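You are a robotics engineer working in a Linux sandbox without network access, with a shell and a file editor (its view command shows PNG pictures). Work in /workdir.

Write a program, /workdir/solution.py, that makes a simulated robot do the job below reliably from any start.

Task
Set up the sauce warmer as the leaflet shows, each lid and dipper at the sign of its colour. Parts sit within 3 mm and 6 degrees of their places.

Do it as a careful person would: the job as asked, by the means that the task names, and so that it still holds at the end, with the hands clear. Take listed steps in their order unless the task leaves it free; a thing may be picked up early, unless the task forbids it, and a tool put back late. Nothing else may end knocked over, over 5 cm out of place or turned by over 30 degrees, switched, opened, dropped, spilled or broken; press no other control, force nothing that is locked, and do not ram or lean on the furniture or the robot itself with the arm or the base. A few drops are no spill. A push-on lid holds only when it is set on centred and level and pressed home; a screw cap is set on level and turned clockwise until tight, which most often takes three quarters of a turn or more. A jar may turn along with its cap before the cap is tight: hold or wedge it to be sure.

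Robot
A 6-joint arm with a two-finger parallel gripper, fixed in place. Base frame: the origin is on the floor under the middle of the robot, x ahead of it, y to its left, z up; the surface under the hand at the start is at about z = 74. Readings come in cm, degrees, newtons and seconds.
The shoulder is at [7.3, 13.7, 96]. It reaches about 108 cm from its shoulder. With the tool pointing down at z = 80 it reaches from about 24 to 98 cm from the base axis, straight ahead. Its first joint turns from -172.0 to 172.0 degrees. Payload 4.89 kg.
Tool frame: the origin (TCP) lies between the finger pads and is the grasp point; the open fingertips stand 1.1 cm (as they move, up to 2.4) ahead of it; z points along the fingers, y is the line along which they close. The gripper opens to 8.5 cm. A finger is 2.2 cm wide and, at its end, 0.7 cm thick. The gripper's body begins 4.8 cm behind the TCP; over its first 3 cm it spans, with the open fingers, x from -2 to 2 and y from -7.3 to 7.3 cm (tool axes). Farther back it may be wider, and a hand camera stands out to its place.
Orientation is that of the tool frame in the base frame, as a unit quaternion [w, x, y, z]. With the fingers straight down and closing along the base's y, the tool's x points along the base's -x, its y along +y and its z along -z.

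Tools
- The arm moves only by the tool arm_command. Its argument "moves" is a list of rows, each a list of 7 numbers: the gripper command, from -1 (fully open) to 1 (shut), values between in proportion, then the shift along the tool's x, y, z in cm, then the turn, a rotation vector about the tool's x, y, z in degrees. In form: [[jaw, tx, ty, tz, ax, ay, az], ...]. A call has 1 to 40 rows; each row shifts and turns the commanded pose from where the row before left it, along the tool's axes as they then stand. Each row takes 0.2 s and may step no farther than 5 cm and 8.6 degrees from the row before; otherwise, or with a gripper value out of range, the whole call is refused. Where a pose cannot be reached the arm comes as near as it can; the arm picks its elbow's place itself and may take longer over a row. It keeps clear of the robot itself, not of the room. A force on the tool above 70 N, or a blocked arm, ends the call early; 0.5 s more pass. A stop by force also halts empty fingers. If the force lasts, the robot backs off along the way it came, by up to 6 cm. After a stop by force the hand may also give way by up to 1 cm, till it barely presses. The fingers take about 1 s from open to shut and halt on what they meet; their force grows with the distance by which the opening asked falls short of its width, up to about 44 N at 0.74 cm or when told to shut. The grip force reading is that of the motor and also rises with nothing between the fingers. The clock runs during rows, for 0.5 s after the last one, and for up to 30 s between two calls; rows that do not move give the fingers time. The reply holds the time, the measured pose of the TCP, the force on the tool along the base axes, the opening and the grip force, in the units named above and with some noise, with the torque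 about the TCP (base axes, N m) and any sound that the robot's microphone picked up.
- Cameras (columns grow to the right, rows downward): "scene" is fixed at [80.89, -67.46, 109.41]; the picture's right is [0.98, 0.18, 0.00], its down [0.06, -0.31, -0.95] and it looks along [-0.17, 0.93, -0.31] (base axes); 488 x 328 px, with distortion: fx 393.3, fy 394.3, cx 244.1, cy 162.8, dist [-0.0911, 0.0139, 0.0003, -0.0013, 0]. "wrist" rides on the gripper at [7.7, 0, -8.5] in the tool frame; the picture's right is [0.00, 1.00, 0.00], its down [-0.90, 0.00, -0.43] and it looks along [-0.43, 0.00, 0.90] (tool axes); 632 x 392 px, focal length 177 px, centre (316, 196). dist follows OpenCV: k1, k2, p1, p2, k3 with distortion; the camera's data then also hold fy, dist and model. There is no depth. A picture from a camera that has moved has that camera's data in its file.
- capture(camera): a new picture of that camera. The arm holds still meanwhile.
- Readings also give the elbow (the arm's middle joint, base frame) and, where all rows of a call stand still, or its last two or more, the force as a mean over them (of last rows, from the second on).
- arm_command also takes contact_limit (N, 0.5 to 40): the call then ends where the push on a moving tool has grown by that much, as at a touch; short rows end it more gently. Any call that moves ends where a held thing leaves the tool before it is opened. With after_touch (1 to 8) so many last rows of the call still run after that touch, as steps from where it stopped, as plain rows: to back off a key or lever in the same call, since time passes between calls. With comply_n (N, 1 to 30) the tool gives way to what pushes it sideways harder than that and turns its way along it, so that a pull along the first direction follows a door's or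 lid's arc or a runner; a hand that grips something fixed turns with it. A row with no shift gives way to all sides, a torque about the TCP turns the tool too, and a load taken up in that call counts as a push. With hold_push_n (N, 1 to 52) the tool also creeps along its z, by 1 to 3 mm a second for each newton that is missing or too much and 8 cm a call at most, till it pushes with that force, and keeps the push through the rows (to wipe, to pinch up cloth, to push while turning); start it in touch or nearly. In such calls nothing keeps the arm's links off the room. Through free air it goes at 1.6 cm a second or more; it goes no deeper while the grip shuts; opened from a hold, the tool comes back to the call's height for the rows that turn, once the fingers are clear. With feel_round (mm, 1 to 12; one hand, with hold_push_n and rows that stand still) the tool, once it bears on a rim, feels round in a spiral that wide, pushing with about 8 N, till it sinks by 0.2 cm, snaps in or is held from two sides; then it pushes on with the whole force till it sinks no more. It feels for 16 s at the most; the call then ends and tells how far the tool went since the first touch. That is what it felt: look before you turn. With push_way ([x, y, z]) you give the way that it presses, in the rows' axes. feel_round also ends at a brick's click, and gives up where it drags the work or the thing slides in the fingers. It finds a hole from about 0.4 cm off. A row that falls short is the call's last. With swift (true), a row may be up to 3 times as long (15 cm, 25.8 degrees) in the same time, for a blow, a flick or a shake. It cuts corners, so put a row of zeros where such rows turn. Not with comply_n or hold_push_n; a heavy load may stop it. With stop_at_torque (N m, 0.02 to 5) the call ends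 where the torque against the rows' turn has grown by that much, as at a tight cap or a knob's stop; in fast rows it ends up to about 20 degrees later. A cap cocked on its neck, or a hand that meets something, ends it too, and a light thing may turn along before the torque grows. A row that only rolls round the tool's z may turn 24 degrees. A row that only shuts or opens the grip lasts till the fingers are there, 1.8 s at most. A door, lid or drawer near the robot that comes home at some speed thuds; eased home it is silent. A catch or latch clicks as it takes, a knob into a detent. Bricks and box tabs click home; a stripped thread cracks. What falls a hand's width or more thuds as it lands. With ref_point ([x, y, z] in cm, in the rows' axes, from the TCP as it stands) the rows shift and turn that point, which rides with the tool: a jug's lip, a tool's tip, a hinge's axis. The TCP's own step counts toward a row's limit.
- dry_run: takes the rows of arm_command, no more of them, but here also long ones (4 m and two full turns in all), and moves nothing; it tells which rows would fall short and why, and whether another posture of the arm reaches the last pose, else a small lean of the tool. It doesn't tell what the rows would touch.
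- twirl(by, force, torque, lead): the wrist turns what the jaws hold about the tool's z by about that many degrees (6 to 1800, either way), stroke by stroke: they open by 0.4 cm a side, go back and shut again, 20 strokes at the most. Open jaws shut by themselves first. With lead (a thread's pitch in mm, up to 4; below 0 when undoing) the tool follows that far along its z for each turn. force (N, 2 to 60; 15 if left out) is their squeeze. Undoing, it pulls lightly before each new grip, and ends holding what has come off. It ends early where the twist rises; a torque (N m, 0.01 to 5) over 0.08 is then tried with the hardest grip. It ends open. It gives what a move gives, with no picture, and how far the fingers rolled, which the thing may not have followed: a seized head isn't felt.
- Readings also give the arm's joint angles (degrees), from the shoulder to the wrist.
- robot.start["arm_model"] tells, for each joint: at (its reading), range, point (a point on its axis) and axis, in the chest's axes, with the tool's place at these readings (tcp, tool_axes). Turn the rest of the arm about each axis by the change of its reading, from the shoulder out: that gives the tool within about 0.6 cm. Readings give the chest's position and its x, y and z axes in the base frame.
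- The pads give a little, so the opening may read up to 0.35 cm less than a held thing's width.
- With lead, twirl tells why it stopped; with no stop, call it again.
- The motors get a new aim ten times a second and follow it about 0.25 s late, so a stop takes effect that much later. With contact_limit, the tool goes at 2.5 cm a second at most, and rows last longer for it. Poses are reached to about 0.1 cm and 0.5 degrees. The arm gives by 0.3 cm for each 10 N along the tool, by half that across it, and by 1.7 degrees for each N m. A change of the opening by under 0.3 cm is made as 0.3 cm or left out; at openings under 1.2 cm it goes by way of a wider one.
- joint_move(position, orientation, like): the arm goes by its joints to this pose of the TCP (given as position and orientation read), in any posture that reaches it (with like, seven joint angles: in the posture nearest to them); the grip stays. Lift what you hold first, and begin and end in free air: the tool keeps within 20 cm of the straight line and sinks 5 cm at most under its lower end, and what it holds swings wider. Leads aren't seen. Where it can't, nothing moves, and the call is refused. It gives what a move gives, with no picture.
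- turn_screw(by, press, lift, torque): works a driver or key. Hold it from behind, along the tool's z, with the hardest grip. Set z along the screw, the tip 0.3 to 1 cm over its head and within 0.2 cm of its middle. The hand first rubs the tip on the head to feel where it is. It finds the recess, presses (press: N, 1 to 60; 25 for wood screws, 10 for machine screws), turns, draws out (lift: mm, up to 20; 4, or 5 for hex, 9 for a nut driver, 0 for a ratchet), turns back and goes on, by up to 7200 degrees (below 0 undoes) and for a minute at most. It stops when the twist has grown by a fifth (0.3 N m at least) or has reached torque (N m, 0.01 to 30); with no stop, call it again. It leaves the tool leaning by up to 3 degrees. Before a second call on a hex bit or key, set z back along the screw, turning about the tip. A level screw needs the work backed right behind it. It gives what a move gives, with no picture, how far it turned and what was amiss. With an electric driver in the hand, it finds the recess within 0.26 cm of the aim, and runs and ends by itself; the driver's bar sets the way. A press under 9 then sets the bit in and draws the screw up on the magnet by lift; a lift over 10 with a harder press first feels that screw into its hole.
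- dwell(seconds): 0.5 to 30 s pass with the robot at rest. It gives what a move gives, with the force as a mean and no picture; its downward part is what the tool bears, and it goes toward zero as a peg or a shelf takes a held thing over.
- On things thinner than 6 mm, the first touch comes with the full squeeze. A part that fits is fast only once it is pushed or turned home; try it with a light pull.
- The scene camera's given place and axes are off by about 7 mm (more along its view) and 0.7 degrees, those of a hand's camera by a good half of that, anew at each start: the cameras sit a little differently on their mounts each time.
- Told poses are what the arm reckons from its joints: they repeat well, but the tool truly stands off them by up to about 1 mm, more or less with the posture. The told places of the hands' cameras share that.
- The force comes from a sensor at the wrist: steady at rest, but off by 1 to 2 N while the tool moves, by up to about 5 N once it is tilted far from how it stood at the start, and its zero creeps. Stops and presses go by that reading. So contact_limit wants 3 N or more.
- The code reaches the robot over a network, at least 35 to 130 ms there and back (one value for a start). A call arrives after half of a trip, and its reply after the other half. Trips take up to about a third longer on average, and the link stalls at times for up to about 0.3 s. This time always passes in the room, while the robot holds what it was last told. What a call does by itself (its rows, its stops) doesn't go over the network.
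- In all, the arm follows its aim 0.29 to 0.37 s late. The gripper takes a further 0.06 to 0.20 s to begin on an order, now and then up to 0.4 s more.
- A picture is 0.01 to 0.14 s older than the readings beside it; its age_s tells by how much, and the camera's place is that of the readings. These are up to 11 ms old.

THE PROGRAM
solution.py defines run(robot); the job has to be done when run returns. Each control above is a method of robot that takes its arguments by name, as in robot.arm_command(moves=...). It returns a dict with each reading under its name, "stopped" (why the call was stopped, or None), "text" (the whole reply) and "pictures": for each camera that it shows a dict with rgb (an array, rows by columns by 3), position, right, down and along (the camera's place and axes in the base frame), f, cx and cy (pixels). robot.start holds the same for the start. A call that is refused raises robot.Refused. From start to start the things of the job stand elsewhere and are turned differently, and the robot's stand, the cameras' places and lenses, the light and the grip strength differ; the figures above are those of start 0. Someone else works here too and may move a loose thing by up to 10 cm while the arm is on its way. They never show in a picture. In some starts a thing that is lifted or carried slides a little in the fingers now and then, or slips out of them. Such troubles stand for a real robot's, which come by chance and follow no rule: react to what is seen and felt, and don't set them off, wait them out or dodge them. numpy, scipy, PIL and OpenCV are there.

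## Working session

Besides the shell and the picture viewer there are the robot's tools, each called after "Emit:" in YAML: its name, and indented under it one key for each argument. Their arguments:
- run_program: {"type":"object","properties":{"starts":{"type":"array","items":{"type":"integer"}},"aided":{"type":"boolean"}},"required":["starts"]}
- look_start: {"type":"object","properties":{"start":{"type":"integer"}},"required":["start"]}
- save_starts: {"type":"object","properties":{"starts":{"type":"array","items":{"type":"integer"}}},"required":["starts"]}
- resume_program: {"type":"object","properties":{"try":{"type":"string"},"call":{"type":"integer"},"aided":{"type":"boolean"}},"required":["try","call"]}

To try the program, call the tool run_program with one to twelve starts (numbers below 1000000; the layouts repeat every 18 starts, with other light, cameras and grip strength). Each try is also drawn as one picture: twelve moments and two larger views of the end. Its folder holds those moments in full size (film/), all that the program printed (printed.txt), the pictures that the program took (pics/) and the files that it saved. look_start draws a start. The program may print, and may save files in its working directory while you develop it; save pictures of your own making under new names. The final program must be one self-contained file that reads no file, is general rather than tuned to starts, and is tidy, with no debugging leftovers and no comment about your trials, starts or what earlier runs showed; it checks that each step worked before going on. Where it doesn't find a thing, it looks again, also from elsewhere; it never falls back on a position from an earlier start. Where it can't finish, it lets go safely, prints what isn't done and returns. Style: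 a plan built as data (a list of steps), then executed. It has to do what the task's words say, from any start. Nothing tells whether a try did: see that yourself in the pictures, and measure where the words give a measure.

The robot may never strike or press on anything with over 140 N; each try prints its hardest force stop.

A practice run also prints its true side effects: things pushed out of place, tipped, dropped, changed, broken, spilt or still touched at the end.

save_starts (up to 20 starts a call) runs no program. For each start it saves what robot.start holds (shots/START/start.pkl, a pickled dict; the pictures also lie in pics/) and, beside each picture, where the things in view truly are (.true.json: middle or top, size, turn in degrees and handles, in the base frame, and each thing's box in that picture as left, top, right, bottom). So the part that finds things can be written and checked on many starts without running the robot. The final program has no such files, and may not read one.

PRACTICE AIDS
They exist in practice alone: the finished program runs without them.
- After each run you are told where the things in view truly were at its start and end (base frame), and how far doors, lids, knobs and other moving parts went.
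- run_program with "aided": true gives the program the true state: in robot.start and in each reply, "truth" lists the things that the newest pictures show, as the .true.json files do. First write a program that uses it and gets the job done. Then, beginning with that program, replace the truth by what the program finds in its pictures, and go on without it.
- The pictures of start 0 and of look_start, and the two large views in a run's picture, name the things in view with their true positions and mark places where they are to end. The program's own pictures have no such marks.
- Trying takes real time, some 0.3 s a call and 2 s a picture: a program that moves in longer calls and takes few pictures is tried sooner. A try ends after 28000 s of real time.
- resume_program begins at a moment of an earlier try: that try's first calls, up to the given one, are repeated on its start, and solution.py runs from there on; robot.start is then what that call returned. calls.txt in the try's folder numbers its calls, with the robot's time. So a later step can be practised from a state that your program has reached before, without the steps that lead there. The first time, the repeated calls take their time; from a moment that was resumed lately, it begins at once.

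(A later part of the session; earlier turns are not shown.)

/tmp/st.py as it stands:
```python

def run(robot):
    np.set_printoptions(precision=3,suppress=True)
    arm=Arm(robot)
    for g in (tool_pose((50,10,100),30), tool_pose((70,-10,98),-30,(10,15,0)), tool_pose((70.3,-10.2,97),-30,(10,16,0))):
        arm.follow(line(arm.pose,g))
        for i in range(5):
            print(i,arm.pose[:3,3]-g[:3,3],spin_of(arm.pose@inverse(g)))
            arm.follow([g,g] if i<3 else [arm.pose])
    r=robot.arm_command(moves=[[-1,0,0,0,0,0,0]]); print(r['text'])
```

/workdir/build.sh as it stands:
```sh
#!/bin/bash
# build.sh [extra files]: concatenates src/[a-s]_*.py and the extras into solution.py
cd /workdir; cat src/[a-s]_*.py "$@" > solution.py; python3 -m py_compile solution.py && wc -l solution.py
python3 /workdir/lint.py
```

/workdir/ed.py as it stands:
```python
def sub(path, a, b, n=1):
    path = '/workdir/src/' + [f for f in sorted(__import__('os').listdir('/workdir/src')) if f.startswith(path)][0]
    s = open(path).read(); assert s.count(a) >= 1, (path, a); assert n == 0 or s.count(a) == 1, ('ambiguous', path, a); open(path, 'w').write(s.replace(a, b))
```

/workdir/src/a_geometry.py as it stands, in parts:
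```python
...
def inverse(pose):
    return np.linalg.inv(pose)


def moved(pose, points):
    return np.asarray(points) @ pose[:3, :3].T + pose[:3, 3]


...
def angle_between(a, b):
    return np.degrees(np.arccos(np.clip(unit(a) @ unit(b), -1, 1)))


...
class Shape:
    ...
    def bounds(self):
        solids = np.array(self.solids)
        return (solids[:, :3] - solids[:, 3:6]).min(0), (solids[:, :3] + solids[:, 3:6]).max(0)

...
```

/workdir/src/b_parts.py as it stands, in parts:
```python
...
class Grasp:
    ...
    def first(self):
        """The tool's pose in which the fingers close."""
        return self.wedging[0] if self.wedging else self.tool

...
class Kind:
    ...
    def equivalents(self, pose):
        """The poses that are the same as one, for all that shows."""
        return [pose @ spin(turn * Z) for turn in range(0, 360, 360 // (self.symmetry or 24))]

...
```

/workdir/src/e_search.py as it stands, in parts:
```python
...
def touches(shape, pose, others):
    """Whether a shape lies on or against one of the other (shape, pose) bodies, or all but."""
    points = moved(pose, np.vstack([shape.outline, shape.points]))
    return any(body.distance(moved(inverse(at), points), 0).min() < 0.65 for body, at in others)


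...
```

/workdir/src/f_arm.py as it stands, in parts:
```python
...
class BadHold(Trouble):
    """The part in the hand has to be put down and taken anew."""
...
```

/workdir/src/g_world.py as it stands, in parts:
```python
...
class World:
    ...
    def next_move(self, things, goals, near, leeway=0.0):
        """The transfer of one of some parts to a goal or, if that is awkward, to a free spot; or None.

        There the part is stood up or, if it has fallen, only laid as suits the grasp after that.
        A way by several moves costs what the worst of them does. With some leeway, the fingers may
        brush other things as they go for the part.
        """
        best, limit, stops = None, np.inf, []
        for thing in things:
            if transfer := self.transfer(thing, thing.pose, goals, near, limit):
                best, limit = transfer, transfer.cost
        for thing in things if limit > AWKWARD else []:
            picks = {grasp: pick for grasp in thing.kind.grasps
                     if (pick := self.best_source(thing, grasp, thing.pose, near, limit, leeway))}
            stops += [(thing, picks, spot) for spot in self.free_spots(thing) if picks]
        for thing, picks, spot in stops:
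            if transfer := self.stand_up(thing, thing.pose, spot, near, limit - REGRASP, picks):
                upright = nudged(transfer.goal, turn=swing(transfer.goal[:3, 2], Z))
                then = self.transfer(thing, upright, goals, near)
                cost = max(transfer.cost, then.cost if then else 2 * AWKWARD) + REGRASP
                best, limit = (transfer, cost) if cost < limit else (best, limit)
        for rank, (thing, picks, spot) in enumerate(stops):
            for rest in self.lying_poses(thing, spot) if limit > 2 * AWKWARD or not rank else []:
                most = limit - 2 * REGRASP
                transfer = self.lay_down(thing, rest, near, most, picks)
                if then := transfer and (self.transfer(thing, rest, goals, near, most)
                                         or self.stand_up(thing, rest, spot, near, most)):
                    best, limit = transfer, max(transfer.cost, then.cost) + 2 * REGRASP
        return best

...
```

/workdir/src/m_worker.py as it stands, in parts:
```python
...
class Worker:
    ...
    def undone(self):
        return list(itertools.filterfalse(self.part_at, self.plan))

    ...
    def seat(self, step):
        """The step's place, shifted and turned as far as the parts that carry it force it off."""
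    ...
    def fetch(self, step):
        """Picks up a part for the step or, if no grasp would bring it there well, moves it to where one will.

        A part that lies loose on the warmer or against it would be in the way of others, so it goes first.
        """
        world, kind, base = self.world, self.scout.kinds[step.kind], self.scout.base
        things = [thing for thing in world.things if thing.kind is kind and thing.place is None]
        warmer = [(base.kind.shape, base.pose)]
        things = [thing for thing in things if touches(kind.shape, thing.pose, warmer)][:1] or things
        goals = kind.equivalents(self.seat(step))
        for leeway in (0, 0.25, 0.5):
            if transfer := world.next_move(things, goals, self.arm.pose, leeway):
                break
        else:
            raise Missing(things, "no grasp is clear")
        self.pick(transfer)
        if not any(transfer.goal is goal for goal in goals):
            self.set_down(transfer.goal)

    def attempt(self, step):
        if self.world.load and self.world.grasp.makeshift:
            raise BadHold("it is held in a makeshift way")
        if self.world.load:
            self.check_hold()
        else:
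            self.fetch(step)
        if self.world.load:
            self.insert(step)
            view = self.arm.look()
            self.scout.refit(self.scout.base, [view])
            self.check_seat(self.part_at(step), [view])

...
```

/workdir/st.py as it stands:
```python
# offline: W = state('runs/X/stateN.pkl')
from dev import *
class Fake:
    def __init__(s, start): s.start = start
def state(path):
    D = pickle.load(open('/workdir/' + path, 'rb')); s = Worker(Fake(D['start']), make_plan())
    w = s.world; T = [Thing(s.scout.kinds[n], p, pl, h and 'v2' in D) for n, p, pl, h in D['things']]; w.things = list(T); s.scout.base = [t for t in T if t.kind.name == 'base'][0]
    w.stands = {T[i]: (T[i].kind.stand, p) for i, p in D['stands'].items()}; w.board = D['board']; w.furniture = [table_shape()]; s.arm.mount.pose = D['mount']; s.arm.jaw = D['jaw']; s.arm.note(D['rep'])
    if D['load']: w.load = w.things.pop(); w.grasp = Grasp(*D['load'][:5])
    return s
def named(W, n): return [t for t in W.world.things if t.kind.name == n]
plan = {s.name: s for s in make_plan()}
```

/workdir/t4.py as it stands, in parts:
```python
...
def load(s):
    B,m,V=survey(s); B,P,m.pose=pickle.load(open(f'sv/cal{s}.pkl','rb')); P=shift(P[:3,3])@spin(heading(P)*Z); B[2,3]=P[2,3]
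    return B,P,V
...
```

```bash
cd /workdir; for s in 0 1 4 9 17; do echo == $s; sed -n '/INJECT/,$p' runs/067_start$s/log.txt | grep -vE "search|examine base|found again base|refit|cands|  hold|SITS (panel|candle) True|home True" | cut -c1-150 | head -22; done
```

```text
== 0
[206]  INJECT top plate [-13.7   1.   16.1]
[207]  TROUBLE the arm was stopped on its way: test drop [-13.7   1.   16.1]
[251]   examine plate True e0.88 c1.0 s1.5 [-0.01 -0.   -0.01] [-0.1 -0.1  0.1] 
[251]   found again plate [-10.5   3.   15.4] -> [-9.9 -0.7  3.6] tilt 11
[282]   examine candle True e0.69 c0.0 s1.2 [ 0.02 -0.1   0.03] [   0.9   -0.7 -147.2] | true [-0.06  0.09 -0.18] tilt 0 inbase [ 8.96 -1.08  2.9 ]
[282] top plate: pick at [-9.9 -0.7  3.6] tilt 11 cost 4.3 w1.45 lean 11/0 clr 0.8/1.0 hid 0.2
[292]   SLID w1.57 e0.84 c1.0 s0.4 [0.13 0.29 0.61] [-0.2 -0.9 -0.1] 
[295]   SLID w1.57 e0.81 c1.0 s0.4 [ 0.03  0.   -0.01] [0.  0.  0.2] 
[308]   examine plate True e0.95 c1.0 s1.5 [ 0.24 -0.06 -0.19] [0.2 0.3 0.2] 
[308] top plate: pick at [-25.3   0.2   1.7] tilt 0 cost 3.9 w1.45 lean 43/43 clr 0.6/3.0 hid 0.3
[317]   SLID w1.37 e0.80 c1.0 s0.2 [-0.07  0.12  0.47] [-0.   0.4 -0.1] 
[320]   SLID w1.32 e0.88 c1.0 s0.2 [-0.    0.27  0.08] [ 5.7 -0.1 -0. ] 
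[327]   SITS plate True [-0.06 -0.01 -0.05] [-0.   0.1 -0. ] 
[349]   SITS plate True [-0.08 -0.06 -0.09] [-0.1  0.  -0.1] 
[351] END 802s real, cpu 141s, clock 736.3
== 1
[189]  INJECT top plate [-8.9  3.1 14.7]
[190]  TROUBLE the arm was stopped on its way: test drop [-8.9  3.1 14.7]
[234]   examine plate True e0.80 c0.8 s1.3 [-0.04 -0.06  0.  ] [   0.   -0. -180.] 
[234]   found again plate [-5.3  4.5 14. ] -> [-8.   1.3  7.2] tilt 72
[265]   examine panel True e0.72 c1.0 s0.9 [-0.07  0.03  0.21] [ 0.9 -2.1 -0.1] 
[265] top plate: pick at [-8.   1.3  7.2] tilt 72 cost 3.2 w0.5 lean 19/45 clr 3.0/3.0 hid 0.2
[273]  TROUBLE it is not to be seen in the fingers [-8.  -0.2 17.4]
[289]   examine plate True e0.94 c1.0 s1.5 [-0.02 -2.58 -3.15] [-45.3   0.1   0.3] 
[289] top plate: pick at [-25.9  -0.    1.8] tilt 0 cost 3.2 w1.45 lean 43/43 clr 0.7/3.0 hid 0.3
[298]   SLID w1.37 e0.81 c1.0 s0.2 [ 0.05 -0.02  0.32] [-0.  -0.3  0.2] 
[301]   SLID w1.37 e0.88 c1.0 s0.2 [ 0.01 -0.12  0.57] [-0.7 -0.3  0. ] 
[309]   SITS plate True [-0.06 -0.   -0.08] [ 0.2  0.  -0.1] 
[331]   SITS plate True [-0.04 -0.02 -0.09] [ 0. -0. -0.] 
[333] END 744s real, cpu 146s, clock 667.9
== 4
[152]  INJECT top plate [-5.8  4.6 14.7]
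[153]  TROUBLE the arm was stopped on its way: test drop [-5.8  4.6 14.7]
[197]   examine plate True e0.79 c1.0 s1.4 [-0.02  0.09  0.09] [ 0.  -0.1  0.2] 
[197]   found again plate [-2.   5.2 13.9] -> [-5.7  3.9  7.8] tilt 59
[228]   examine candle True e0.67 c1.0 s1.0 [0.   0.04 0.16] [-3.7 -6.4 -0.4] | true [ 0.07 -0.01 -0.09] tilt 9 inbase [ 0.06 -1.2   3.2 ]
[228]   SITS candle False [-0.17  0.09  0.23] [-3.9 -6.5 -0.3] | true [ 0.07 -0.01 -0.09] tilt 9 inbase [ 0.06 -1.2   3.2 ]
[228] middle candle: pick at [0.1 5.3 3.1] tilt 8 cost 3.6 w4.38 lean 8/0 clr -0.2/1.3 hid 0.0
[234]  TROUBLE the fingers met something [-0.   4.3 11.1]
[255]   examine candle True e0.51 c0.0 s0.7 [-0.09 -0.07  0.08] [  0.4   4.1 179.9] | true [ 0.03  0.09 -0.16] tilt 0
[255]   LEFT plate e0.08 c1.0 s3.0
[255]   found again candle [0.  5.3 3.1] -> [-0.   5.5  2.9] tilt 3
[276]   examine plate True e0.81 c1.0 s1.5 [-0.03 -0.03  0.03] [-0.1  0.2 -0.1] 
[276]   found again plate [-5.7  3.9  7.8] -> [-5.1  3.6  6.8] tilt 23
[276] top plate: pick at [-5.1  3.6  6.8] tilt 23 cost 2.6 w1.45 lean 58/43 clr 2.7/3.0 hid 0.3
[286]   SLID w1.40 e0.43 c1.0 s0.2 [ 0.12  0.3  -0.27] [  2.8 -11.    3.7] 
[289]   SLID w1.40 e0.48 c1.0 s0.2 [ 0.12  0.01 -0.34] [-0.5 -0.5 -0.1] 
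[291]   SLID w1.40 e0.47 c1.0 s0.2 [ 0.12 -0.01 -0.31] [-0.5 -0.2 -0.1] 
[294]   home False [ 0.09 -0.02  1.86] stopped
[303]   home False [0.04 0.01 1.89] stopped
[304]    CMD {'hold_push_n': 8, 'feel_round': 3, 'push_way': [-0.186254634412721, 0.6527213391514987, 0.7343460114796416]} None | ['the tool went sinc
[305]   SLID w1.40 e0.49 c1.0 s0.2 [-0.19 -0.05  0.04] [-1.1  3.1  0.2] 
[305]   home False [-0.08  0.19  1.77] no stop
== 9
[167]  INJECT top plate [-12.1   1.8  16.1]
[168]  TROUBLE the arm was stopped on its way: test drop [-12.1   1.8  16.1]
[212]   examine plate True e0.89 c1.0 s1.5 [-0.01 -0.02  0.06] [-0. -0.  0.] 
[212]   found again plate [-9.   3.9 15.4] -> [-2.5 -7.4  0.2] tilt 0
[234] top plate: pick at [-2.5 -7.4  0.2] tilt 0 cost 5.2 w1.45 lean 0/0 clr 0.5/1.0 hid 0.2
[244]   SLID w1.57 e0.82 c1.0 s0.4 [-0.06  0.09  0.25] [-0.2  0.1  0.2] 
[247]   SLID w1.57 e0.84 c1.0 s0.4 [-0.06  0.04 -0.02] [-0.1 -0.1  0.1] 
[249]    CMD {} stopped in row 7: the held thing left the tool; the commanded pose is now the measured one | []
[260]   examine plate True e0.93 c1.0 s1.5 [ 0.25  0.   -1.18] [ 0.2 -9.7  0.3] 
[260] top plate: pick at [-25.5   0.4   1.8] tilt 0 cost 3.8 w1.45 lean 43/43 clr 0.5/3.0 hid 0.3
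[269]   SLID w1.37 e0.84 c1.0 s0.2 [ 0.03 -0.02  0.36] [-0.1  0.1  0.2] 
[274]   SLID w1.44 e0.21 c1.0 s0.2 [ 0.52 -0.35 -0.32] [-2.3 -0.1 -1.7] 
[280]   SLID w1.12 e0.25 c1.0 s0.2 [ 0.03 -0.34  0.35] [-1.8  3.5 -3. ] 
[280]   home False [ 0.51 -0.04  1.94] stopped
[281]    CMD {} stopped in row 3: the held thing left the tool; the commanded pose is now the measured one | []
[281]  TROUBLE it slipped out of the fingers [ 3.8  6.1 12.7]
[325]   examine plate True e0.81 c1.0 s1.5 [0.03 0.03 0.05] [0. 0. 0.] 
[325]   found again plate [ 0.5  5.6 12.3] -> [ 1.6  5.1 11.2] tilt 0
[347] top plate: pick at [ 1.6  5.1 11.2] tilt 0 cost 2.0 w1.45 lean 43/43 clr 3.0/3.0 hid 0.3
[356]   SLID w1.31 e0.80 c1.0 s0.2 [ 0.14 -0.43  0.02] [-3.9 -0.9 -0.2] 
[370]   SITS plate True [ 0.01  0.02 -0.02] [ 0.1 -0.  -0.3] 
[392]   SITS plate True [ 0.02 -0.06 -0.09] [-0.1 -0.  -0.4] 
== 17
[176]  INJECT top plate [-11.1   0.8  14.6]
[177]  TROUBLE the arm was stopped on its way: test drop [-11.1   0.8  14.6]
[221]   examine plate True e0.92 c1.0 s1.5 [-0.01  0.03 -0.05] [ 0.1 -0.1  0. ] 
[221]   found again plate [-7.8  2.6 13.9] -> [-5.1 -2.9  3.2] tilt 11
[243] top plate: pick at [-5.1 -2.9  3.2] tilt 11 cost 6.3 w1.45 lean 11/0 clr 0.3/1.0 hid 0.2
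[253]   SLID w1.56 e0.88 c1.0 s0.4 [ 0.03 -0.15  0.22] [ 2.  -0.  -0.2] 
[256]   SLID w1.56 e0.85 c1.0 s0.4 [ 0.05 -0.02 -0.  ] [-0.  -0.2  0.4] 
[269]   examine plate True e0.91 c1.0 s1.5 [ 0.11 -0.1  -0.09] [0.2 0.6 0.2] 
[269] top plate: pick at [-25.4  -0.2   1.7] tilt 0 cost 3.0 w1.45 lean 43/43 clr 0.7/3.0 hid 0.3
[278]   SLID w1.36 e0.84 c1.0 s0.2 [ 0.04 -0.04  0.4 ] [-0.2  0.1  0. ] 
[283]   SLID w1.36 e0.59 c1.0 s0.2 [0.11 0.03 0.08] [-0.8  2.2 -2.6] 
[289]   SLID w1.36 e0.66 c1.0 s0.2 [-0.1  -0.13 -0.11] [-0.2 -2.   2.3] 
[292]   SITS plate True [-0.1  -0.01 -0.1 ] [ 0.5 -0.1 -0.4] 
[314]   SITS plate True [-0.1 -0.  -0.1] [ 0.2 -0.1 -0.5] 
[316] END 733s real, cpu 127s, clock 645.3
```

```bash
cd /workdir && cp -r src src_bak_067 && python3 - <<'E'
from ed import sub
sub('g_', '''            picks = {grasp: pick for grasp in thing.kind.grasps
                     if (pick''', '''            picks = {grasp: pick for grasp in thing.kind.grasps if not grasp.wedging
                     if (pick''')
sub('m_', '''        A part that lies loose on the warmer or against it would be in the way of others, so it goes first.
        """
        world, kind, base = self.world, self.scout.kinds[step.kind], self.scout.base
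        things = [thing for thing in world.things if thing.kind is kind and thing.place is None]
        warmer = [(base.kind.shape, base.pose)]
        things = [thing for thing in things if touches(kind.shape, thing.pose, warmer)][:1] or things
        goals = kind.equivalents(self.seat(step))
        for leeway in (0, 0.25, 0.5):
            if transfer := world.next_move(things, goals, self.arm.pose, leeway):
                break
''', '''        A part that lies loose on the warmer or against it would be in the way of others, so it goes first.
        If it is not yet its turn, it is only taken off.
        """
        world, kind, base = self.world, self.scout.kinds[step.kind], self.scout.base
        loose = [thing for thing in world.things if thing.kind.grasps and thing.place is None]
        things, warmer = [thing for thing in loose if thing.kind is kind], [(base.kind.shape, base.pose)]
        things = [thing for thing in things if touches(kind.shape, thing.pose, warmer)][:1] or things
        strays = [thing for thing in loose if thing.kind is not kind
                  and (abs(moved(inverse(base.pose), thing.middle)) < base.kind.shape.bounds[1])[:2].all()]
        goals = kind.equivalents(self.seat(step))
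        for leeway in (0, 0.25, 0.5):
            if transfer := (world.next_move(strays, [], self.arm.pose, leeway)
                            or world.next_move(things, goals, self.arm.pose, leeway)):
                break
''')
sub('m_', '''        if self.world.load and self.world.grasp.makeshift:
            raise BadHold("it is held in a makeshift way")
''', '''        if self.world.load and (self.world.grasp.makeshift or self.world.load.kind.name != step.kind):
            raise BadHold("what is in the hand has to be put down first")
''')
E
./build.sh src/x_debug.py; ls runs/067_start4/state*; cat > t95.py <<'E'
from st import *
W=state('runs/067_start4/state228.pkl'); w=W.world
class Stop(Exception): pass
def pick(T):
    print(T.thing.kind.name,T.cost,T.grasp.width,T.grasp.makeshift,moved(inverse(w.board),T.goal[:3,3]),angle_between(T.goal[:3,2],Z)); raise Stop
W.pick=pick
def go():
    t0=time.time()
    try: W.fetch(W.undone()[0])
    except Stop: pass
    print(W.undone()[0].name,f'{time.time()-t0:.0f}s')
go()
import re
fs=sorted(glob.glob('/workdir/runs/064_start100/state*.pkl'),key=lambda f:int(re.findall(r'\d+',f)[-1]))
for name in ('red sign','green dipper','red lid'):
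    W=state(fs[-1][9:]); w=W.world; W.pick=pick
    for t in named(W,name)+named(W,'yellow lid'): t.place=None
    if name=='red sign': named(W,name)[0].pose=W.scout.base.pose@plan[name].place
    print('--',name); go()
E
python3 t95.py
```

```text
2551 solution.py
long lines: []
runs/067_start4/state106.pkl
runs/067_start4/state124.pkl
runs/067_start4/state141.pkl
runs/067_start4/state153.pkl
runs/067_start4/state228.pkl
runs/067_start4/state276.pkl
runs/067_start4/state51.pkl
runs/067_start4/state68.pkl
runs/067_start4/state89.pkl
plate 3.517474423985881 0.5 True [-25.62   0.     5.64] 45.00000000500814
middle candle 2s
-- red sign
red sign 2.4627141126948877 5.2 False [33.  4.  0.] 0.05628535445492821
yellow lid 3s
-- green dipper
green dipper 0.06987866348797422 1.6 False [32.96  3.88  0.  ] 0.05628535445492821
yellow lid 3s
-- red lid
red lid 0.5903859036698806 2.2 False [33.  4.  0.] 0.05628535445492821
yellow lid 5s
```

```bash
cd /workdir && echo '{"p":{"plate":1},"skip":["pot","lid","dipper","sign"],"seed":6,"at":[0.6,0.95]}' > inject.txt
```

```text
(no output)
```

Emit:
run_program:
  starts: [4,10,13,14,7]
  aided: true

```text
start 4: the program ran to its end; ended at 593 s after 307 calls; force stops 0; side effects: none; picture: runs/068_start4/film.png
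truly, at the start (base frame, cm): warmer base middle [59.9, 23.3, 77.0], turned -44.0 degrees; warming candle middle [57.6, -6.4, 76.1], turned 130.0 degrees; sauce pot middle [19.6, 37.5, 77.6], turned -44.0 degrees; yellow knob lid middle [83.2, -8.4, 76.6], turned -44.0 degrees; yellow dipper middle [85.6, 11.4, 82.0], turned -133.0 degrees; yellow dhal sign middle [67.5, -10.6, 77.2], turned -44.0 degrees; warming candle middle [36.4, 19.8, 76.1], turned -24.0 degrees; sauce pot middle [27.6, 45.7, 77.6], turned -44.0 degrees; green dipper middle [75.8, -4.4, 82.0], turned -165.0 degrees; green chutney sign middle [71.3, -6.6, 77.2], turned -44.0 degrees; warming candle middle [46.9, 18.1, 76.1], turned -141.0 degrees; sauce pot middle [36.9, 56.9, 77.6], turned 76.0 degrees; red knob lid middle [78.1, -22.4, 76.4], turned 149.0 degrees; red dipper middle [79.4, 4.1, 82.0], turned -65.0 degrees; red sambal sign middle [61.0, -4.3, 77.2], turned -44.0 degrees; end panel middle [68.9, 2.7, 79.6], turned -44.0 degrees
truly, at the end (base frame, cm): warmer base middle [59.9, 23.3, 77.0], turned -44.0 degrees; warming candle middle [59.3, 22.7, 77.9], turned 154.0 degrees; sauce pot middle [19.6, 37.5, 77.6], turned -44.0 degrees; yellow knob lid middle [83.2, -8.4, 76.6], turned -44.0 degrees; yellow dipper middle [85.6, 11.4, 82.0], turned -133.0 degrees; yellow dhal sign middle [67.5, -10.6, 77.2], turned -44.0 degrees; warming candle middle [52.8, 28.9, 77.9], turned -25.0 degrees; sauce pot middle [27.6, 45.7, 77.6], turned -44.0 degrees; green knob lid middle [90.9, 5.7, 76.6], turned 55.0 degrees; green dipper middle [75.8, -4.4, 82.0], turned -165.0 degrees; green chutney sign middle [71.3, -6.6, 77.2], turned -44.0 degrees; warming candle middle [65.6, 16.3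, 77.9], turned -111.0 degrees; sauce pot middle [36.9, 56.9, 77.6], turned 76.0 degrees; red knob lid middle [78.1, -22.4, 76.4], turned 149.0 degrees; red dipper middle [79.4, 4.1, 82.0], turned -65.0 degrees; red sambal sign middle [61.0, -4.3, 77.2], turned -44.0 degrees
top plate: the arm was stopped on its way: test drop
the warmer is set up

start 10: the program ran to its end; ended at 853 s after 394 calls; force stops 1, the hardest at 70 N; side effects: none; picture: runs/068_start10/film.png
truly, at the start (base frame, cm): warmer base middle [45.5, -23.5, 77.0], turned -90.0 degrees; warming candle middle [31.7, -23.4, 76.1], turned -169.0 degrees; sauce pot middle [26.4, 17.0, 77.6], turned 127.0 degrees; yellow knob lid middle [42.3, -64.2, 76.6], turned 163.0 degrees; yellow dipper middle [55.9, -48.6, 82.0], turned 25.0 degrees; yellow dhal sign middle [26.5, -52.5, 77.2], turned -90.0 degrees; warming candle middle [20.9, -7.3, 75.8], turned 125.0 degrees; sauce pot middle [39.5, 17.0, 77.6], turned 51.0 degrees; green knob lid middle [56.7, -58.8, 76.5], turned -164.0 degrees; green dipper middle [36.3, -50.0, 82.0], turned 51.0 degrees; green chutney sign middle [32.0, -52.5, 77.2], turned -90.0 degrees; warming candle middle [30.9, -13.3, 76.1], turned -96.0 degrees; sauce pot middle [52.8, 19.1, 77.6], turned 100.0 degrees; red knob lid middle [22.3, -63.3, 76.6], turned 150.0 degrees; red dipper middle [45.4, -52.5, 82.0], turned -90.0 degrees; red sambal sign middle [26.5, -43.5, 77.2], turned -90.0 degrees
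truly, at the end (base frame, cm): warmer base middle [45.5, -23.5, 77.0], turned -90.0 degrees; warming candle middle [44.5, -14.5, 77.9], turned -139.0 degrees; sauce pot middle [26.4, 17.0, 77.6], turned 127.0 degrees; yellow knob lid middle [42.3, -64.2, 76.6], turned 163.0 degrees; yellow dipper middle [55.9, -48.6, 82.0], turned 25.0 degrees; yellow dhal sign middle [26.5, -52.5, 77.2], turned -90.0 degrees; warming candle middle [44.6, -32.5, 77.9], turned -171.0 degrees; sauce pot middle [39.5, 17.0, 77.6], turned 51.0 degrees; green knob lid middle [56.7, -58.8, 76.5], turned -164.0 degrees; green dipper middle [36.3, -50.0, 82.0], turned 51.0 degrees; green chutney sign middle [32.0, -52.5, 77.2], turned -90.0 degrees; warming candle middle [44.5, -23.5, 77.9], turned -81.0 degrees; sauce pot middle [52.8, 19.1, 77.6], turned 100.0 degrees; red knob lid middle [22.3, -63.3, 76.6], turned 150.0 degrees; red dipper middle [45.4, -52.5, 82.0], turned -90.0 degrees; red sambal sign middle [26.5, -43.5, 77.2], turned -90.0 degrees
top plate: the arm was stopped on its way: test drop
left candle: not where it was: candle
the warmer is set up

start 13: the program ran to its end; ended at 868 s after 450 calls; force stops 0; side effects: none; picture: runs/068_start13/film.png
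truly, at the start (base frame, cm): warmer base middle [59.4, 19.1, 77.0], turned -45.0 degrees; warming candle middle [36.6, 15.0, 76.1], turned 172.0 degrees; sauce pot middle [14.5, 34.4, 77.6], turned 98.0 degrees; yellow knob lid middle [82.2, -12.9, 76.6], turned -45.0 degrees; yellow dipper middle [87.2, 3.7, 82.0], turned -157.0 degrees; yellow dhal sign middle [66.5, -14.8, 77.2], turned -45.0 degrees; warming candle middle [61.9, -18.7, 75.7], turned -63.0 degrees; sauce pot middle [21.8, 43.1, 77.6], turned 136.0 degrees; green knob lid middle [94.5, -7.3, 76.6], turned 173.0 degrees; green dipper middle [74.7, -6.6, 82.0], turned -45.0 degrees; green chutney sign middle [70.4, -11.0, 77.2], turned -45.0 degrees; warming candle middle [42.1, 5.8, 76.1], turned 32.0 degrees; sauce pot middle [33.4, 53.0, 77.6], turned -61.0 degrees; red knob lid middle [74.1, -21.1, 76.6], turned -45.0 degrees; red dipper middle [79.4, 2.9, 82.0], turned 125.0 degrees; red sambal sign middle [60.1, -8.5, 77.2], turned -45.0 degrees
truly, at the end (base frame, cm): warmer base middle [59.4, 19.1, 77.0], turned -45.0 degrees; warming candle middle [58.8, 18.4, 77.9], turned 173.0 degrees; sauce pot middle [14.5, 34.4, 77.6], turned 98.0 degrees; yellow knob lid middle [82.2, -12.9, 76.6], turned -45.0 degrees; yellow dipper middle [87.2, 3.7, 82.0], turned -157.0 degrees; yellow dhal sign middle [66.5, -14.8, 77.2], turned -45.0 degrees; warming candle middle [65.0, 11.9, 77.9], turned 1.0 degrees; sauce pot middle [21.8, 43.1, 77.6], turned 136.0 degrees; green knob lid middle [94.5, -7.3, 76.6], turned 173.0 degrees; green dipper middle [74.7, -6.6, 82.0], turned -45.0 degrees; green chutney sign middle [70.4, -11.0, 77.2], turned -45.0 degrees; warming candle middle [52.3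, 24.8, 77.9], turned 109.0 degrees; sauce pot middle [33.4, 53.0, 77.6], turned -61.0 degrees; red knob lid middle [74.1, -21.1, 76.6], turned -45.0 degrees; red dipper middle [79.4, 2.9, 82.0], turned 125.0 degrees; red sambal sign middle [60.1, -8.5, 77.2], turned -45.0 degrees
left candle: it slipped out of the fingers
top plate: it slipped out of the fingers
top plate: the arm was stopped on its way: test drop
the warmer is set up

start 14: the program ran to its end; ended at 665 s after 341 calls; force stops 0; side effects: none; picture: runs/068_start14/film.png
truly, at the start (base frame, cm): warmer base middle [70.5, 23.0, 77.0], turned 139.0 degrees; warming candle middle [56.2, 16.2, 76.1], turned -132.0 degrees; sauce pot middle [32.3, 34.9, 77.6], turned -46.0 degrees; yellow knob lid middle [94.4, -13.2, 76.6], turned -46.0 degrees; yellow dipper middle [99.3, 4.8, 82.0], turned -149.0 degrees; yellow dhal sign middle [78.5, -14.8, 77.2], turned -46.0 degrees; warming candle middle [55.2, 1.3, 75.7], turned 67.0 degrees; sauce pot middle [39.0, 42.9, 77.6], turned 147.0 degrees; green knob lid middle [108.5, -4.9, 76.6], turned -105.0 degrees; green dipper middle [87.0, -6.7, 82.0], turned -46.0 degrees; green chutney sign middle [82.5, -11.0, 77.2], turned -46.0 degrees; warming candle middle [69.7, -0.1, 76.1], turned 114.0 degrees; sauce pot middle [48.6, 52.3, 77.6], turned -38.0 degrees; red knob lid middle [86.0, -21.1, 76.6], turned -46.0 degrees; red dipper middle [92.2, -1.7, 82.0], turned -46.0 degrees; red sambal sign middle [72.3, -8.3, 77.2], turned -46.0 degrees
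truly, at the end (base frame, cm): warmer base middle [70.5, 23.0, 77.0], turned 139.0 degrees; warming candle middle [78.0, 17.9, 77.9], turned -140.0 degrees; sauce pot middle [32.3, 34.9, 77.6], turned -46.0 degrees; yellow knob lid middle [94.4, -13.2, 76.6], turned -46.0 degrees; yellow dipper middle [99.3, 4.8, 82.0], turned -149.0 degrees; yellow dhal sign middle [78.5, -14.8, 77.2], turned -46.0 degrees; warming candle middle [64.3, 29.7, 77.9], turned 102.0 degrees; sauce pot middle [39.0, 42.9, 77.6], turned 147.0 degrees; green knob lid middle [108.5, -4.9, 76.6], turned -105.0 degrees; green dipper middle [87.0, -6.7, 82.0], turned -46.0 degrees; green chutney sign middle [82.5, -11.0, 77.2], turned -46.0 degrees; warming candle middle [71.2, 23.7, 77.9], turned 135.0 degrees; sauce pot middle [48.6, 52.3, 77.6], turned -38.0 degrees; red knob lid middle [86.0, -21.1, 76.6], turned -46.0 degrees; red dipper middle [92.2, -1.7, 82.0], turned -46.0 degrees; red sambal sign middle [72.3, -8.3, 77.2], turned -46.0 degrees
top plate: the arm was stopped on its way: test drop
top plate: it does not go into its seat
the warmer is set up

start 7: the program ran to its end; ended at 584 s after 296 calls; force stops 0; side effects: none; picture: runs/068_start7/film.png
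truly, at the start (base frame, cm): warmer base middle [56.3, 14.3, 77.0], turned -46.0 degrees; warming candle middle [34.0, 9.6, 76.1], turned 17.0 degrees; sauce pot middle [14.2, 30.5, 77.6], turned -70.0 degrees; yellow knob lid middle [81.9, -17.7, 76.6], turned 86.0 degrees; yellow dipper middle [83.3, -3.8, 82.0], turned -91.0 degrees; yellow dhal sign middle [62.7, -19.8, 77.2], turned -46.0 degrees; warming candle middle [38.4, -0.5, 76.1], turned -129.0 degrees; sauce pot middle [21.7, 40.8, 77.6], turned 22.0 degrees; green knob lid middle [94.0, -8.1, 76.3], turned -61.0 degrees; green dipper middle [68.6, -9.0, 82.0], turned -79.0 degrees; green chutney sign middle [66.7, -16.0, 77.2], turned -46.0 degrees; warming candle middle [49.1, -7.5, 76.1], turned 70.0 degrees; sauce pot middle [29.3, 51.8, 77.2], turned 163.0 degrees; red knob lid middle [69.0, -32.6, 76.6], turned -140.0 degrees; red dipper middle [74.1, -3.8, 82.0], turned -136.0 degrees; red sambal sign middle [56.5, -13.3, 77.2], turned -46.0 degrees
truly, at the end (base frame, cm): warmer base middle [56.3, 14.3, 77.0], turned -46.0 degrees; warming candle middle [61.9, 7.0, 77.9], turned 15.0 degrees; sauce pot middle [14.2, 30.5, 77.6], turned -70.0 degrees; yellow knob lid middle [81.9, -17.7, 76.6], turned 86.0 degrees; yellow dipper middle [83.3, -3.8, 82.0], turned -91.0 degrees; yellow dhal sign middle [62.7, -19.8, 77.2], turned -46.0 degrees; warming candle middle [49.4, 20.1, 77.9], turned -97.0 degrees; sauce pot middle [21.7, 40.8, 77.6], turned 22.0 degrees; green knob lid middle [94.0, -8.1, 76.3], turned -61.0 degrees; green dipper middle [68.6, -9.0, 82.0], turned -79.0 degrees; green chutney sign middle [66.7, -16.0, 77.2], turned -46.0 degrees; warming candle middle [55.7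, 13.6, 77.9], turned 102.0 degrees; sauce pot middle [29.3, 51.8, 77.2], turned 163.0 degrees; red knob lid middle [69.0, -32.6, 76.6], turned -140.0 degrees; red dipper middle [74.1, -3.8, 82.0], turned -136.0 degrees; red sambal sign middle [56.5, -13.3, 77.2], turned -46.0 degrees
top plate: the arm was stopped on its way: test drop
top plate: it is not to be seen in the fingers
the warmer is set up
```

```bash
cd /workdir; for s in 10 14; do echo == $s; sed -n '/INJECT/,$p' runs/068_start$s/log.txt | grep -vE "search|examine base|found again base|refit|cands|SITS (panel|candle) True" | cut -c1-170 | head -42; done
```

```text
== 10
[194]  INJECT top plate [-3.7  5.4 14.6]
[195]    CMD {} None | ['stops so far: 1, the hardest at 70 N']
[195]  TROUBLE the arm was stopped on its way: test drop [-3.8  5.4 14.6]
[196]    CMD {} None | ['stops so far: 1, the hardest at 70 N']
[197]    CMD {} None | ['stops so far: 1, the hardest at 70 N']
[199]    CMD {} None | ['stops so far: 1, the hardest at 70 N']
[202]    CMD {} None | ['stops so far: 1, the hardest at 70 N']
[205]    CMD {} None | ['stops so far: 1, the hardest at 70 N']
[208]    CMD {} None | ['stops so far: 1, the hardest at 70 N']
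[211]    CMD {} None | ['stops so far: 1, the hardest at 70 N']
[214]    CMD {} None | ['stops so far: 1, the hardest at 70 N']
[217]    CMD {} None | ['stops so far: 1, the hardest at 70 N']
[220]    CMD {} None | ['stops so far: 1, the hardest at 70 N']
[223]    CMD {} None | ['stops so far: 1, the hardest at 70 N']
[226]    CMD {} None | ['stops so far: 1, the hardest at 70 N']
[229]    CMD {} None | ['stops so far: 1, the hardest at 70 N']
[232]    CMD {} None | ['stops so far: 1, the hardest at 70 N']
[235]    CMD {} None | ['stops so far: 1, the hardest at 70 N']
[238]    CMD {} None | ['stops so far: 1, the hardest at 70 N']
[239]   examine plate True e0.87 c1.0 s1.4 [0.01 0.01 0.03] [0.2 0.1 0. ] 
[239]   found again plate [ 0.1  5.4 13.9] -> [-4.   4.   6.6] tilt 28
[241]    CMD {} None | ['stops so far: 1, the hardest at 70 N']
[244]    CMD {} None | ['stops so far: 1, the hardest at 70 N']
[247]    CMD {} None | ['stops so far: 1, the hardest at 70 N']
[250]    CMD {} None | ['stops so far: 1, the hardest at 70 N']
[253]    CMD {} None | ['stops so far: 1, the hardest at 70 N']
[254]    CMD {} None | ['stops so far: 1, the hardest at 70 N']
[257]    CMD {} None | ['stops so far: 1, the hardest at 70 N']
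[260]    CMD {} None | ['stops so far: 1, the hardest at 70 N']
[263]    CMD {} None | ['stops so far: 1, the hardest at 70 N']
[266]    CMD {} None | ['stops so far: 1, the hardest at 70 N']
[269]    CMD {} None | ['stops so far: 1, the hardest at 70 N']
[270]   examine candle True e0.31 c1.0 s0.7 [4.04 3.27 1.35] [41.4 71.  75.5] | true [ 4.64  2.11 -1.6 ] tilt 0 inbase [-9.   -0.99  2.9 ]
[270]   SITS candle False [3.95 3.33 1.4 ] [41.  70.5 75.7] | true [ 4.64  2.11 -1.6 ] tilt 0 inbase [-9.   -0.99  2.9 ]
[272]    CMD {} None | ['stops so far: 1, the hardest at 70 N']
[275]    CMD {} None | ['stops so far: 1, the hardest at 70 N']
[278]    CMD {} None | ['stops so far: 1, the hardest at 70 N']
[279]   examine candle True e0.58 c1.0 s0.8 [ 0.14 -0.09  0.22] [  -4.6  -17.8 -120. ] | true [-0.01 -0.05 -0.04] tilt 11 inbase [ 8.9 -0.9  3.3]
[279]   SITS candle False [ 0.08 -0.12  0.24] [  -4.   -18.3 -120. ] | true [-0.01 -0.05 -0.04] tilt 11 inbase [ 8.9 -0.9  3.3]
[279] left candle: pick at [-4.   4.   6.6] tilt 28 cost 4.3 w1.45 lean 28/0 clr 2.0/1.5 hid 0.2
[280]    CMD {} None | ['stops so far: 1, the hardest at 70 N']
[282]    CMD {} None | ['stops so far: 1, the hardest at 70 N']
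== 14
[160]  INJECT top plate [-5.2  8.2 14.6]
[161]  TROUBLE the arm was stopped on its way: test drop [-5.2  8.2 14.6]
[205]   examine plate True e0.89 c1.0 s1.5 [-0.02  0.    0.02] [0.1 0.  0. ] 
[205]   found again plate [-8.7  6.7 13.9] -> [-8.   5.1  4. ] tilt 10
[227] top plate: pick at [-8.   5.1  4. ] tilt 10 cost 5.3 w1.45 lean 10/0 clr 0.5/1.0 hid 0.2
[237]   SLID w1.56 e0.56 c1.0 s0.4 [-0.    0.13  0.24] [-0.1  0.2  0.1] 
[240]   SLID w1.56 e0.55 c1.0 s0.4 [ 0.01  0.14 -0.04] [0.4 0.5 0.8] 
[253]   examine plate True e0.93 c1.0 s1.5 [ 0.08 -0.02  0.  ] [-0.2  0.   0.6] 
[253] top plate: pick at [-25.5  -0.    1.8] tilt 0 cost 3.3 w1.45 lean 43/43 clr 0.7/3.0 hid 0.3
[262]   SLID w1.36 e0.82 c1.0 s0.2 [-0.06 -0.03  0.34] [ 0.2 -0.2 -0.1] 
[265]   SLID w1.36 e0.57 c1.0 s0.2 [0.16 0.22 0.01] [ 0.5 -0.7  0.4] 
[267]   SLID w1.36 e0.44 c1.0 s0.2 [-0.15 -0.07 -0.02] [ 1.  -2.7 -1.7] 
[270]   SLID w1.36 e0.58 c1.0 s0.2 [ 0.19  0.18 -0.06] [1.  1.6 2.1] 
[270]   home False [-0.09 -0.11  0.41] stopped
[272]   hold w1.36 e0.59 c1.0 s0.2 [ 0.   -0.05 -0.03] [-0.1  0.1 -0.1] 
[274]   hold w1.36 e0.48 c1.0 s0.2 [ 0.02  0.08 -0.23] [ 1.8 -1.9 -0.5] 
[276]   home False [0.01 0.   1.22] stopped
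[277]    CMD {'hold_push_n': 8, 'feel_round': 3, 'push_way': [-0.04209125034479727, -0.7300587254694241, 0.6820869328834647]} stopped in row 3: it sank and bears again, o
[278]   SLID w1.32 e0.46 c1.0 s0.2 [ 0.12  0.14 -0.31] [ 2.7 -0.4  0.4] 
[278]   home False [0.24 0.1  1.12] stopped
[280]   hold w1.32 e0.52 c1.0 s0.2 [ 0.05  0.01 -0.08] [-0.4  0.9 -0.1] 
[282]   hold w1.32 e0.49 c1.0 s0.2 [-0.1  -0.04  0.14] [-0.4 -0.3  0.1] 
[287]   home False [-0.1  -0.03  1.9 ] stopped
[288]    CMD {'hold_push_n': 8, 'feel_round': 3, 'push_way': [-0.06551373468845456, -0.7423145082823697, 0.666841151520116]} stopped in row 3: it sank and bears again, or
[289]   SLID w1.32 e0.74 c1.0 s0.2 [-0.14 -0.17  0.39] [-2.9  0.3 -0.6] 
[289]   home False [-0.02  0.25  0.59] stopped
[291]   hold w1.32 e0.71 c1.0 s0.2 [-0.01 -0.03 -0.01] [0.  0.1 0.1] 
[293]   SLID w1.32 e0.52 c1.0 s0.2 [ 0.15  0.19 -0.28] [ 2.3 -2.4 -0.2] 
[298]   home False [0.06 0.03 1.54] stopped
[299]    CMD {'hold_push_n': 8, 'feel_round': 3, 'push_way': [-0.07348463188705989, -0.7331648535765627, 0.6760690100548026]} stopped in row 3: it sank and bears again, o
[300]   SLID w1.32 e0.57 c1.0 s0.2 [-0.08 -0.07  0.26] [-1.9  2.3  1.1] 
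[300]   home False [-0.03  0.09  0.7 ] stopped
[301]  TROUBLE it does not go into its seat [-0.3  9.2 12.8]
[302]   hold w1.32 e0.61 c1.0 s0.2 [ 0.04 -0.04  0.  ] [ 0.  -0.2 -0. ] 
[306]   hold w1.32 e0.83 c1.0 s0.2 [-0.08 -0.09  0.03] [-0.6  0.8 -0.5] 
[308]   hold w1.32 e0.80 c1.0 s0.2 [ 0.01 -0.04 -0.  ] [-0.1  0.  -0.2] 
[314]   hold w1.32 e0.72 c1.0 s0.2 [0.01 0.02 0.02] [ 0.1 -0.1  0.1] 
[314]   home True [-0.03  0.05 -0.07] stopped
[317]   SITS plate True [-0.04 -0.   -0.07] [-0.1 -0.   0.2] 
[339]   SITS plate True [-0.01  0.02 -0.08] [-0.2  0.   0.1] 
[341] END 698s real, cpu 102s, clock 664.7
```

```bash
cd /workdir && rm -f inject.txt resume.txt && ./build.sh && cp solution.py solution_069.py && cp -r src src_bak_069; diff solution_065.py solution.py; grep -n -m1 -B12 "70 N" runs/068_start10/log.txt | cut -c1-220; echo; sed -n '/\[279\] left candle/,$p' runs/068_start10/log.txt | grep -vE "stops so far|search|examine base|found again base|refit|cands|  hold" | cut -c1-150
```

```text
2381 solution.py
long lines: []
496a497
>     If it has fallen on its side, it hangs from a pinch on the middle of its upper edge.
499a501,502
>         result += grasps([(0, 3.7, PLATE_THICKNESS / 2)], [side * Z], PLATE_THICKNESS, [side * 90], (0.6,),
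>                          makeshift=True, blind=True, rearing=(-4.7 * Y, Y))
1702c1705
<             picks = {grasp: pick for grasp in thing.kind.grasps
---
>             picks = {grasp: pick for grasp in thing.kind.grasps if not grasp.wedging
2089c2092
<         if kind.heavy:
---
>         if kind.heavy and not world.grasp.blind:
2239a2243
>         If it is not yet its turn, it is only taken off.
2242,2243c2246,2247
<         things = [thing for thing in world.things if thing.kind is kind and thing.place is None]
<         warmer = [(base.kind.shape, base.pose)]
---
>         loose = [thing for thing in world.things if thing.kind.grasps and thing.place is None]
>         things, warmer = [thing for thing in loose if thing.kind is kind], [(base.kind.shape, base.pose)]
2244a2249,2250
>         strays = [thing for thing in loose if thing.kind is not kind
>                   and (abs(moved(inverse(base.pose), thing.middle)) < base.kind.shape.bounds[1])[:2].all()]
2247c2253,2254
<             if transfer := world.next_move(things, goals, self.arm.pose, leeway):
---
>             if transfer := (world.next_move(strays, [], self.arm.pose, leeway)
>                             or world.next_move(things, goals, self.arm.pose, leeway)):
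2256,2257c2263,2264
<         if self.world.load and self.world.grasp.makeshift:
<             raise BadHold("it is held in a makeshift way")
---
>         if self.world.load and (self.world.grasp.makeshift or self.world.load.kind.name != step.kind):
>             raise BadHold("what is in the hand has to be put down first")
36-[149]   hold w0.48 e0.38 c1.0 s0.7 [0. 0. 0.] [ 0. -0. -0.] 
37-[151]   hold w0.48 e0.27 c1.0 s0.7 [0. 0. 0.] [ 0. -0.  0.] 
38-[155]   home True [-0.02 -0.    0.  ] stopped
39-[158]   SITS panel True [-0.05  0.    0.  ] [ 0.  -0.3 -0.3] 
40-[158] right panel: pick at [20.8 -2.   4.6] tilt 0 cost 1.1 w0.5 lean 0/0 clr 2.1/3.0 hid 0.0
41-[166]   hold w0.48 e0.47 c1.0 s0.8 [-0.01 -0.    0.02] [ 0.  -0.5 -0. ] 
42-[171]   SLID w0.48 e0.52 c1.0 s0.8 [ 0.14  0.   -0.  ] [0. 1. 0.] 
43-[175]   no slide after all
44-[175]   hold w0.48 e0.48 c1.0 s0.7 [0. 0. 0.] [-0.  0. -0.] 
45-[180]   home True [-0.05  0.05 -0.02] stopped
46-[183]   SITS panel True [0.04 0.   0.  ] [ 0.1 -0.3 -0.7] 
47-[183] top plate: pick at [-25.5  -0.    1.8] tilt 0 cost 3.0 w1.45 lean 43/43 clr 0.7/3.0 hid 0.3
48:[190]    CMD {} stopped in row 2: the force on the tool passed its limit at 70 N (the readings are from after the stop); the commanded pose is now the measured one | ['stops so far: 1, the hardest at 70 N']

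[279] left candle: pick at [-4.   4.   6.6] tilt 28 cost 4.3 w1.45 lean 28/0 clr 2.0/1.5 hid 0.2
[292]   SLID w1.56 e0.80 c1.0 s0.4 [ 0.11  0.02 -0.03] [ 0.1 -0.2  0.3] 
[305]   examine plate True e0.93 c1.0 s1.5 [ 0.18 -0.06 -0.82] [ 0.2 -0.3  0.1] 
[305] left candle: pick at [-13.7   3.3   4.3] tilt 75 cost 7.2 w2.18 lean 33/0 clr -0.1/3.0 hid 0.1
[309]  TROUBLE not where it was: candle [-11.6  -1.2  11.9]
[330]   examine candle True e0.65 c1.0 s1.9 [ 0.02 -0.03  0.06] [ -0.    0.  -15.1] | true [-0.13 -0.02 -0.24] tilt 0
[330]   found again candle [-13.7   3.3   4.3] -> [-8.9  5.5  3. ] tilt 0
[330] right candle: pick at [8.9 5.6 3.1] tilt 15 cost 3.2 w4.38 lean 15/0 clr 0.5/0.9 hid 0.3
[344]   home True [ 0.01 -0.03  0.32] stopped
[347]   SITS candle True [-0.04 -0.04  0.01] [ 0.2 -0.1 -0. ] | true [-0.03 -0.01 -0.2 ] tilt 0 inbase [ 9.  -0.9  2.9]
[347] top plate: pick at [-25.4   0.2   1.8] tilt 0 cost 3.0 w1.45 lean 43/43 clr 0.7/3.0 hid 0.3
[356]   SLID w1.40 e0.87 c1.0 s0.2 [ 0.   -0.07  0.34] [-0.5 -0.3 -0.2] 
[367]   home True [ 0.12  0.01 -0.15] stopped
[370]   SITS plate True [ 0.04 -0.02 -0.09] [-0.1 -0.1 -0.1] 
[392]   SITS plate True [ 0.06 -0.01 -0.1 ] [-0. -0.  0.] 
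[394] END 857s real, cpu 183s, clock 853.3
```

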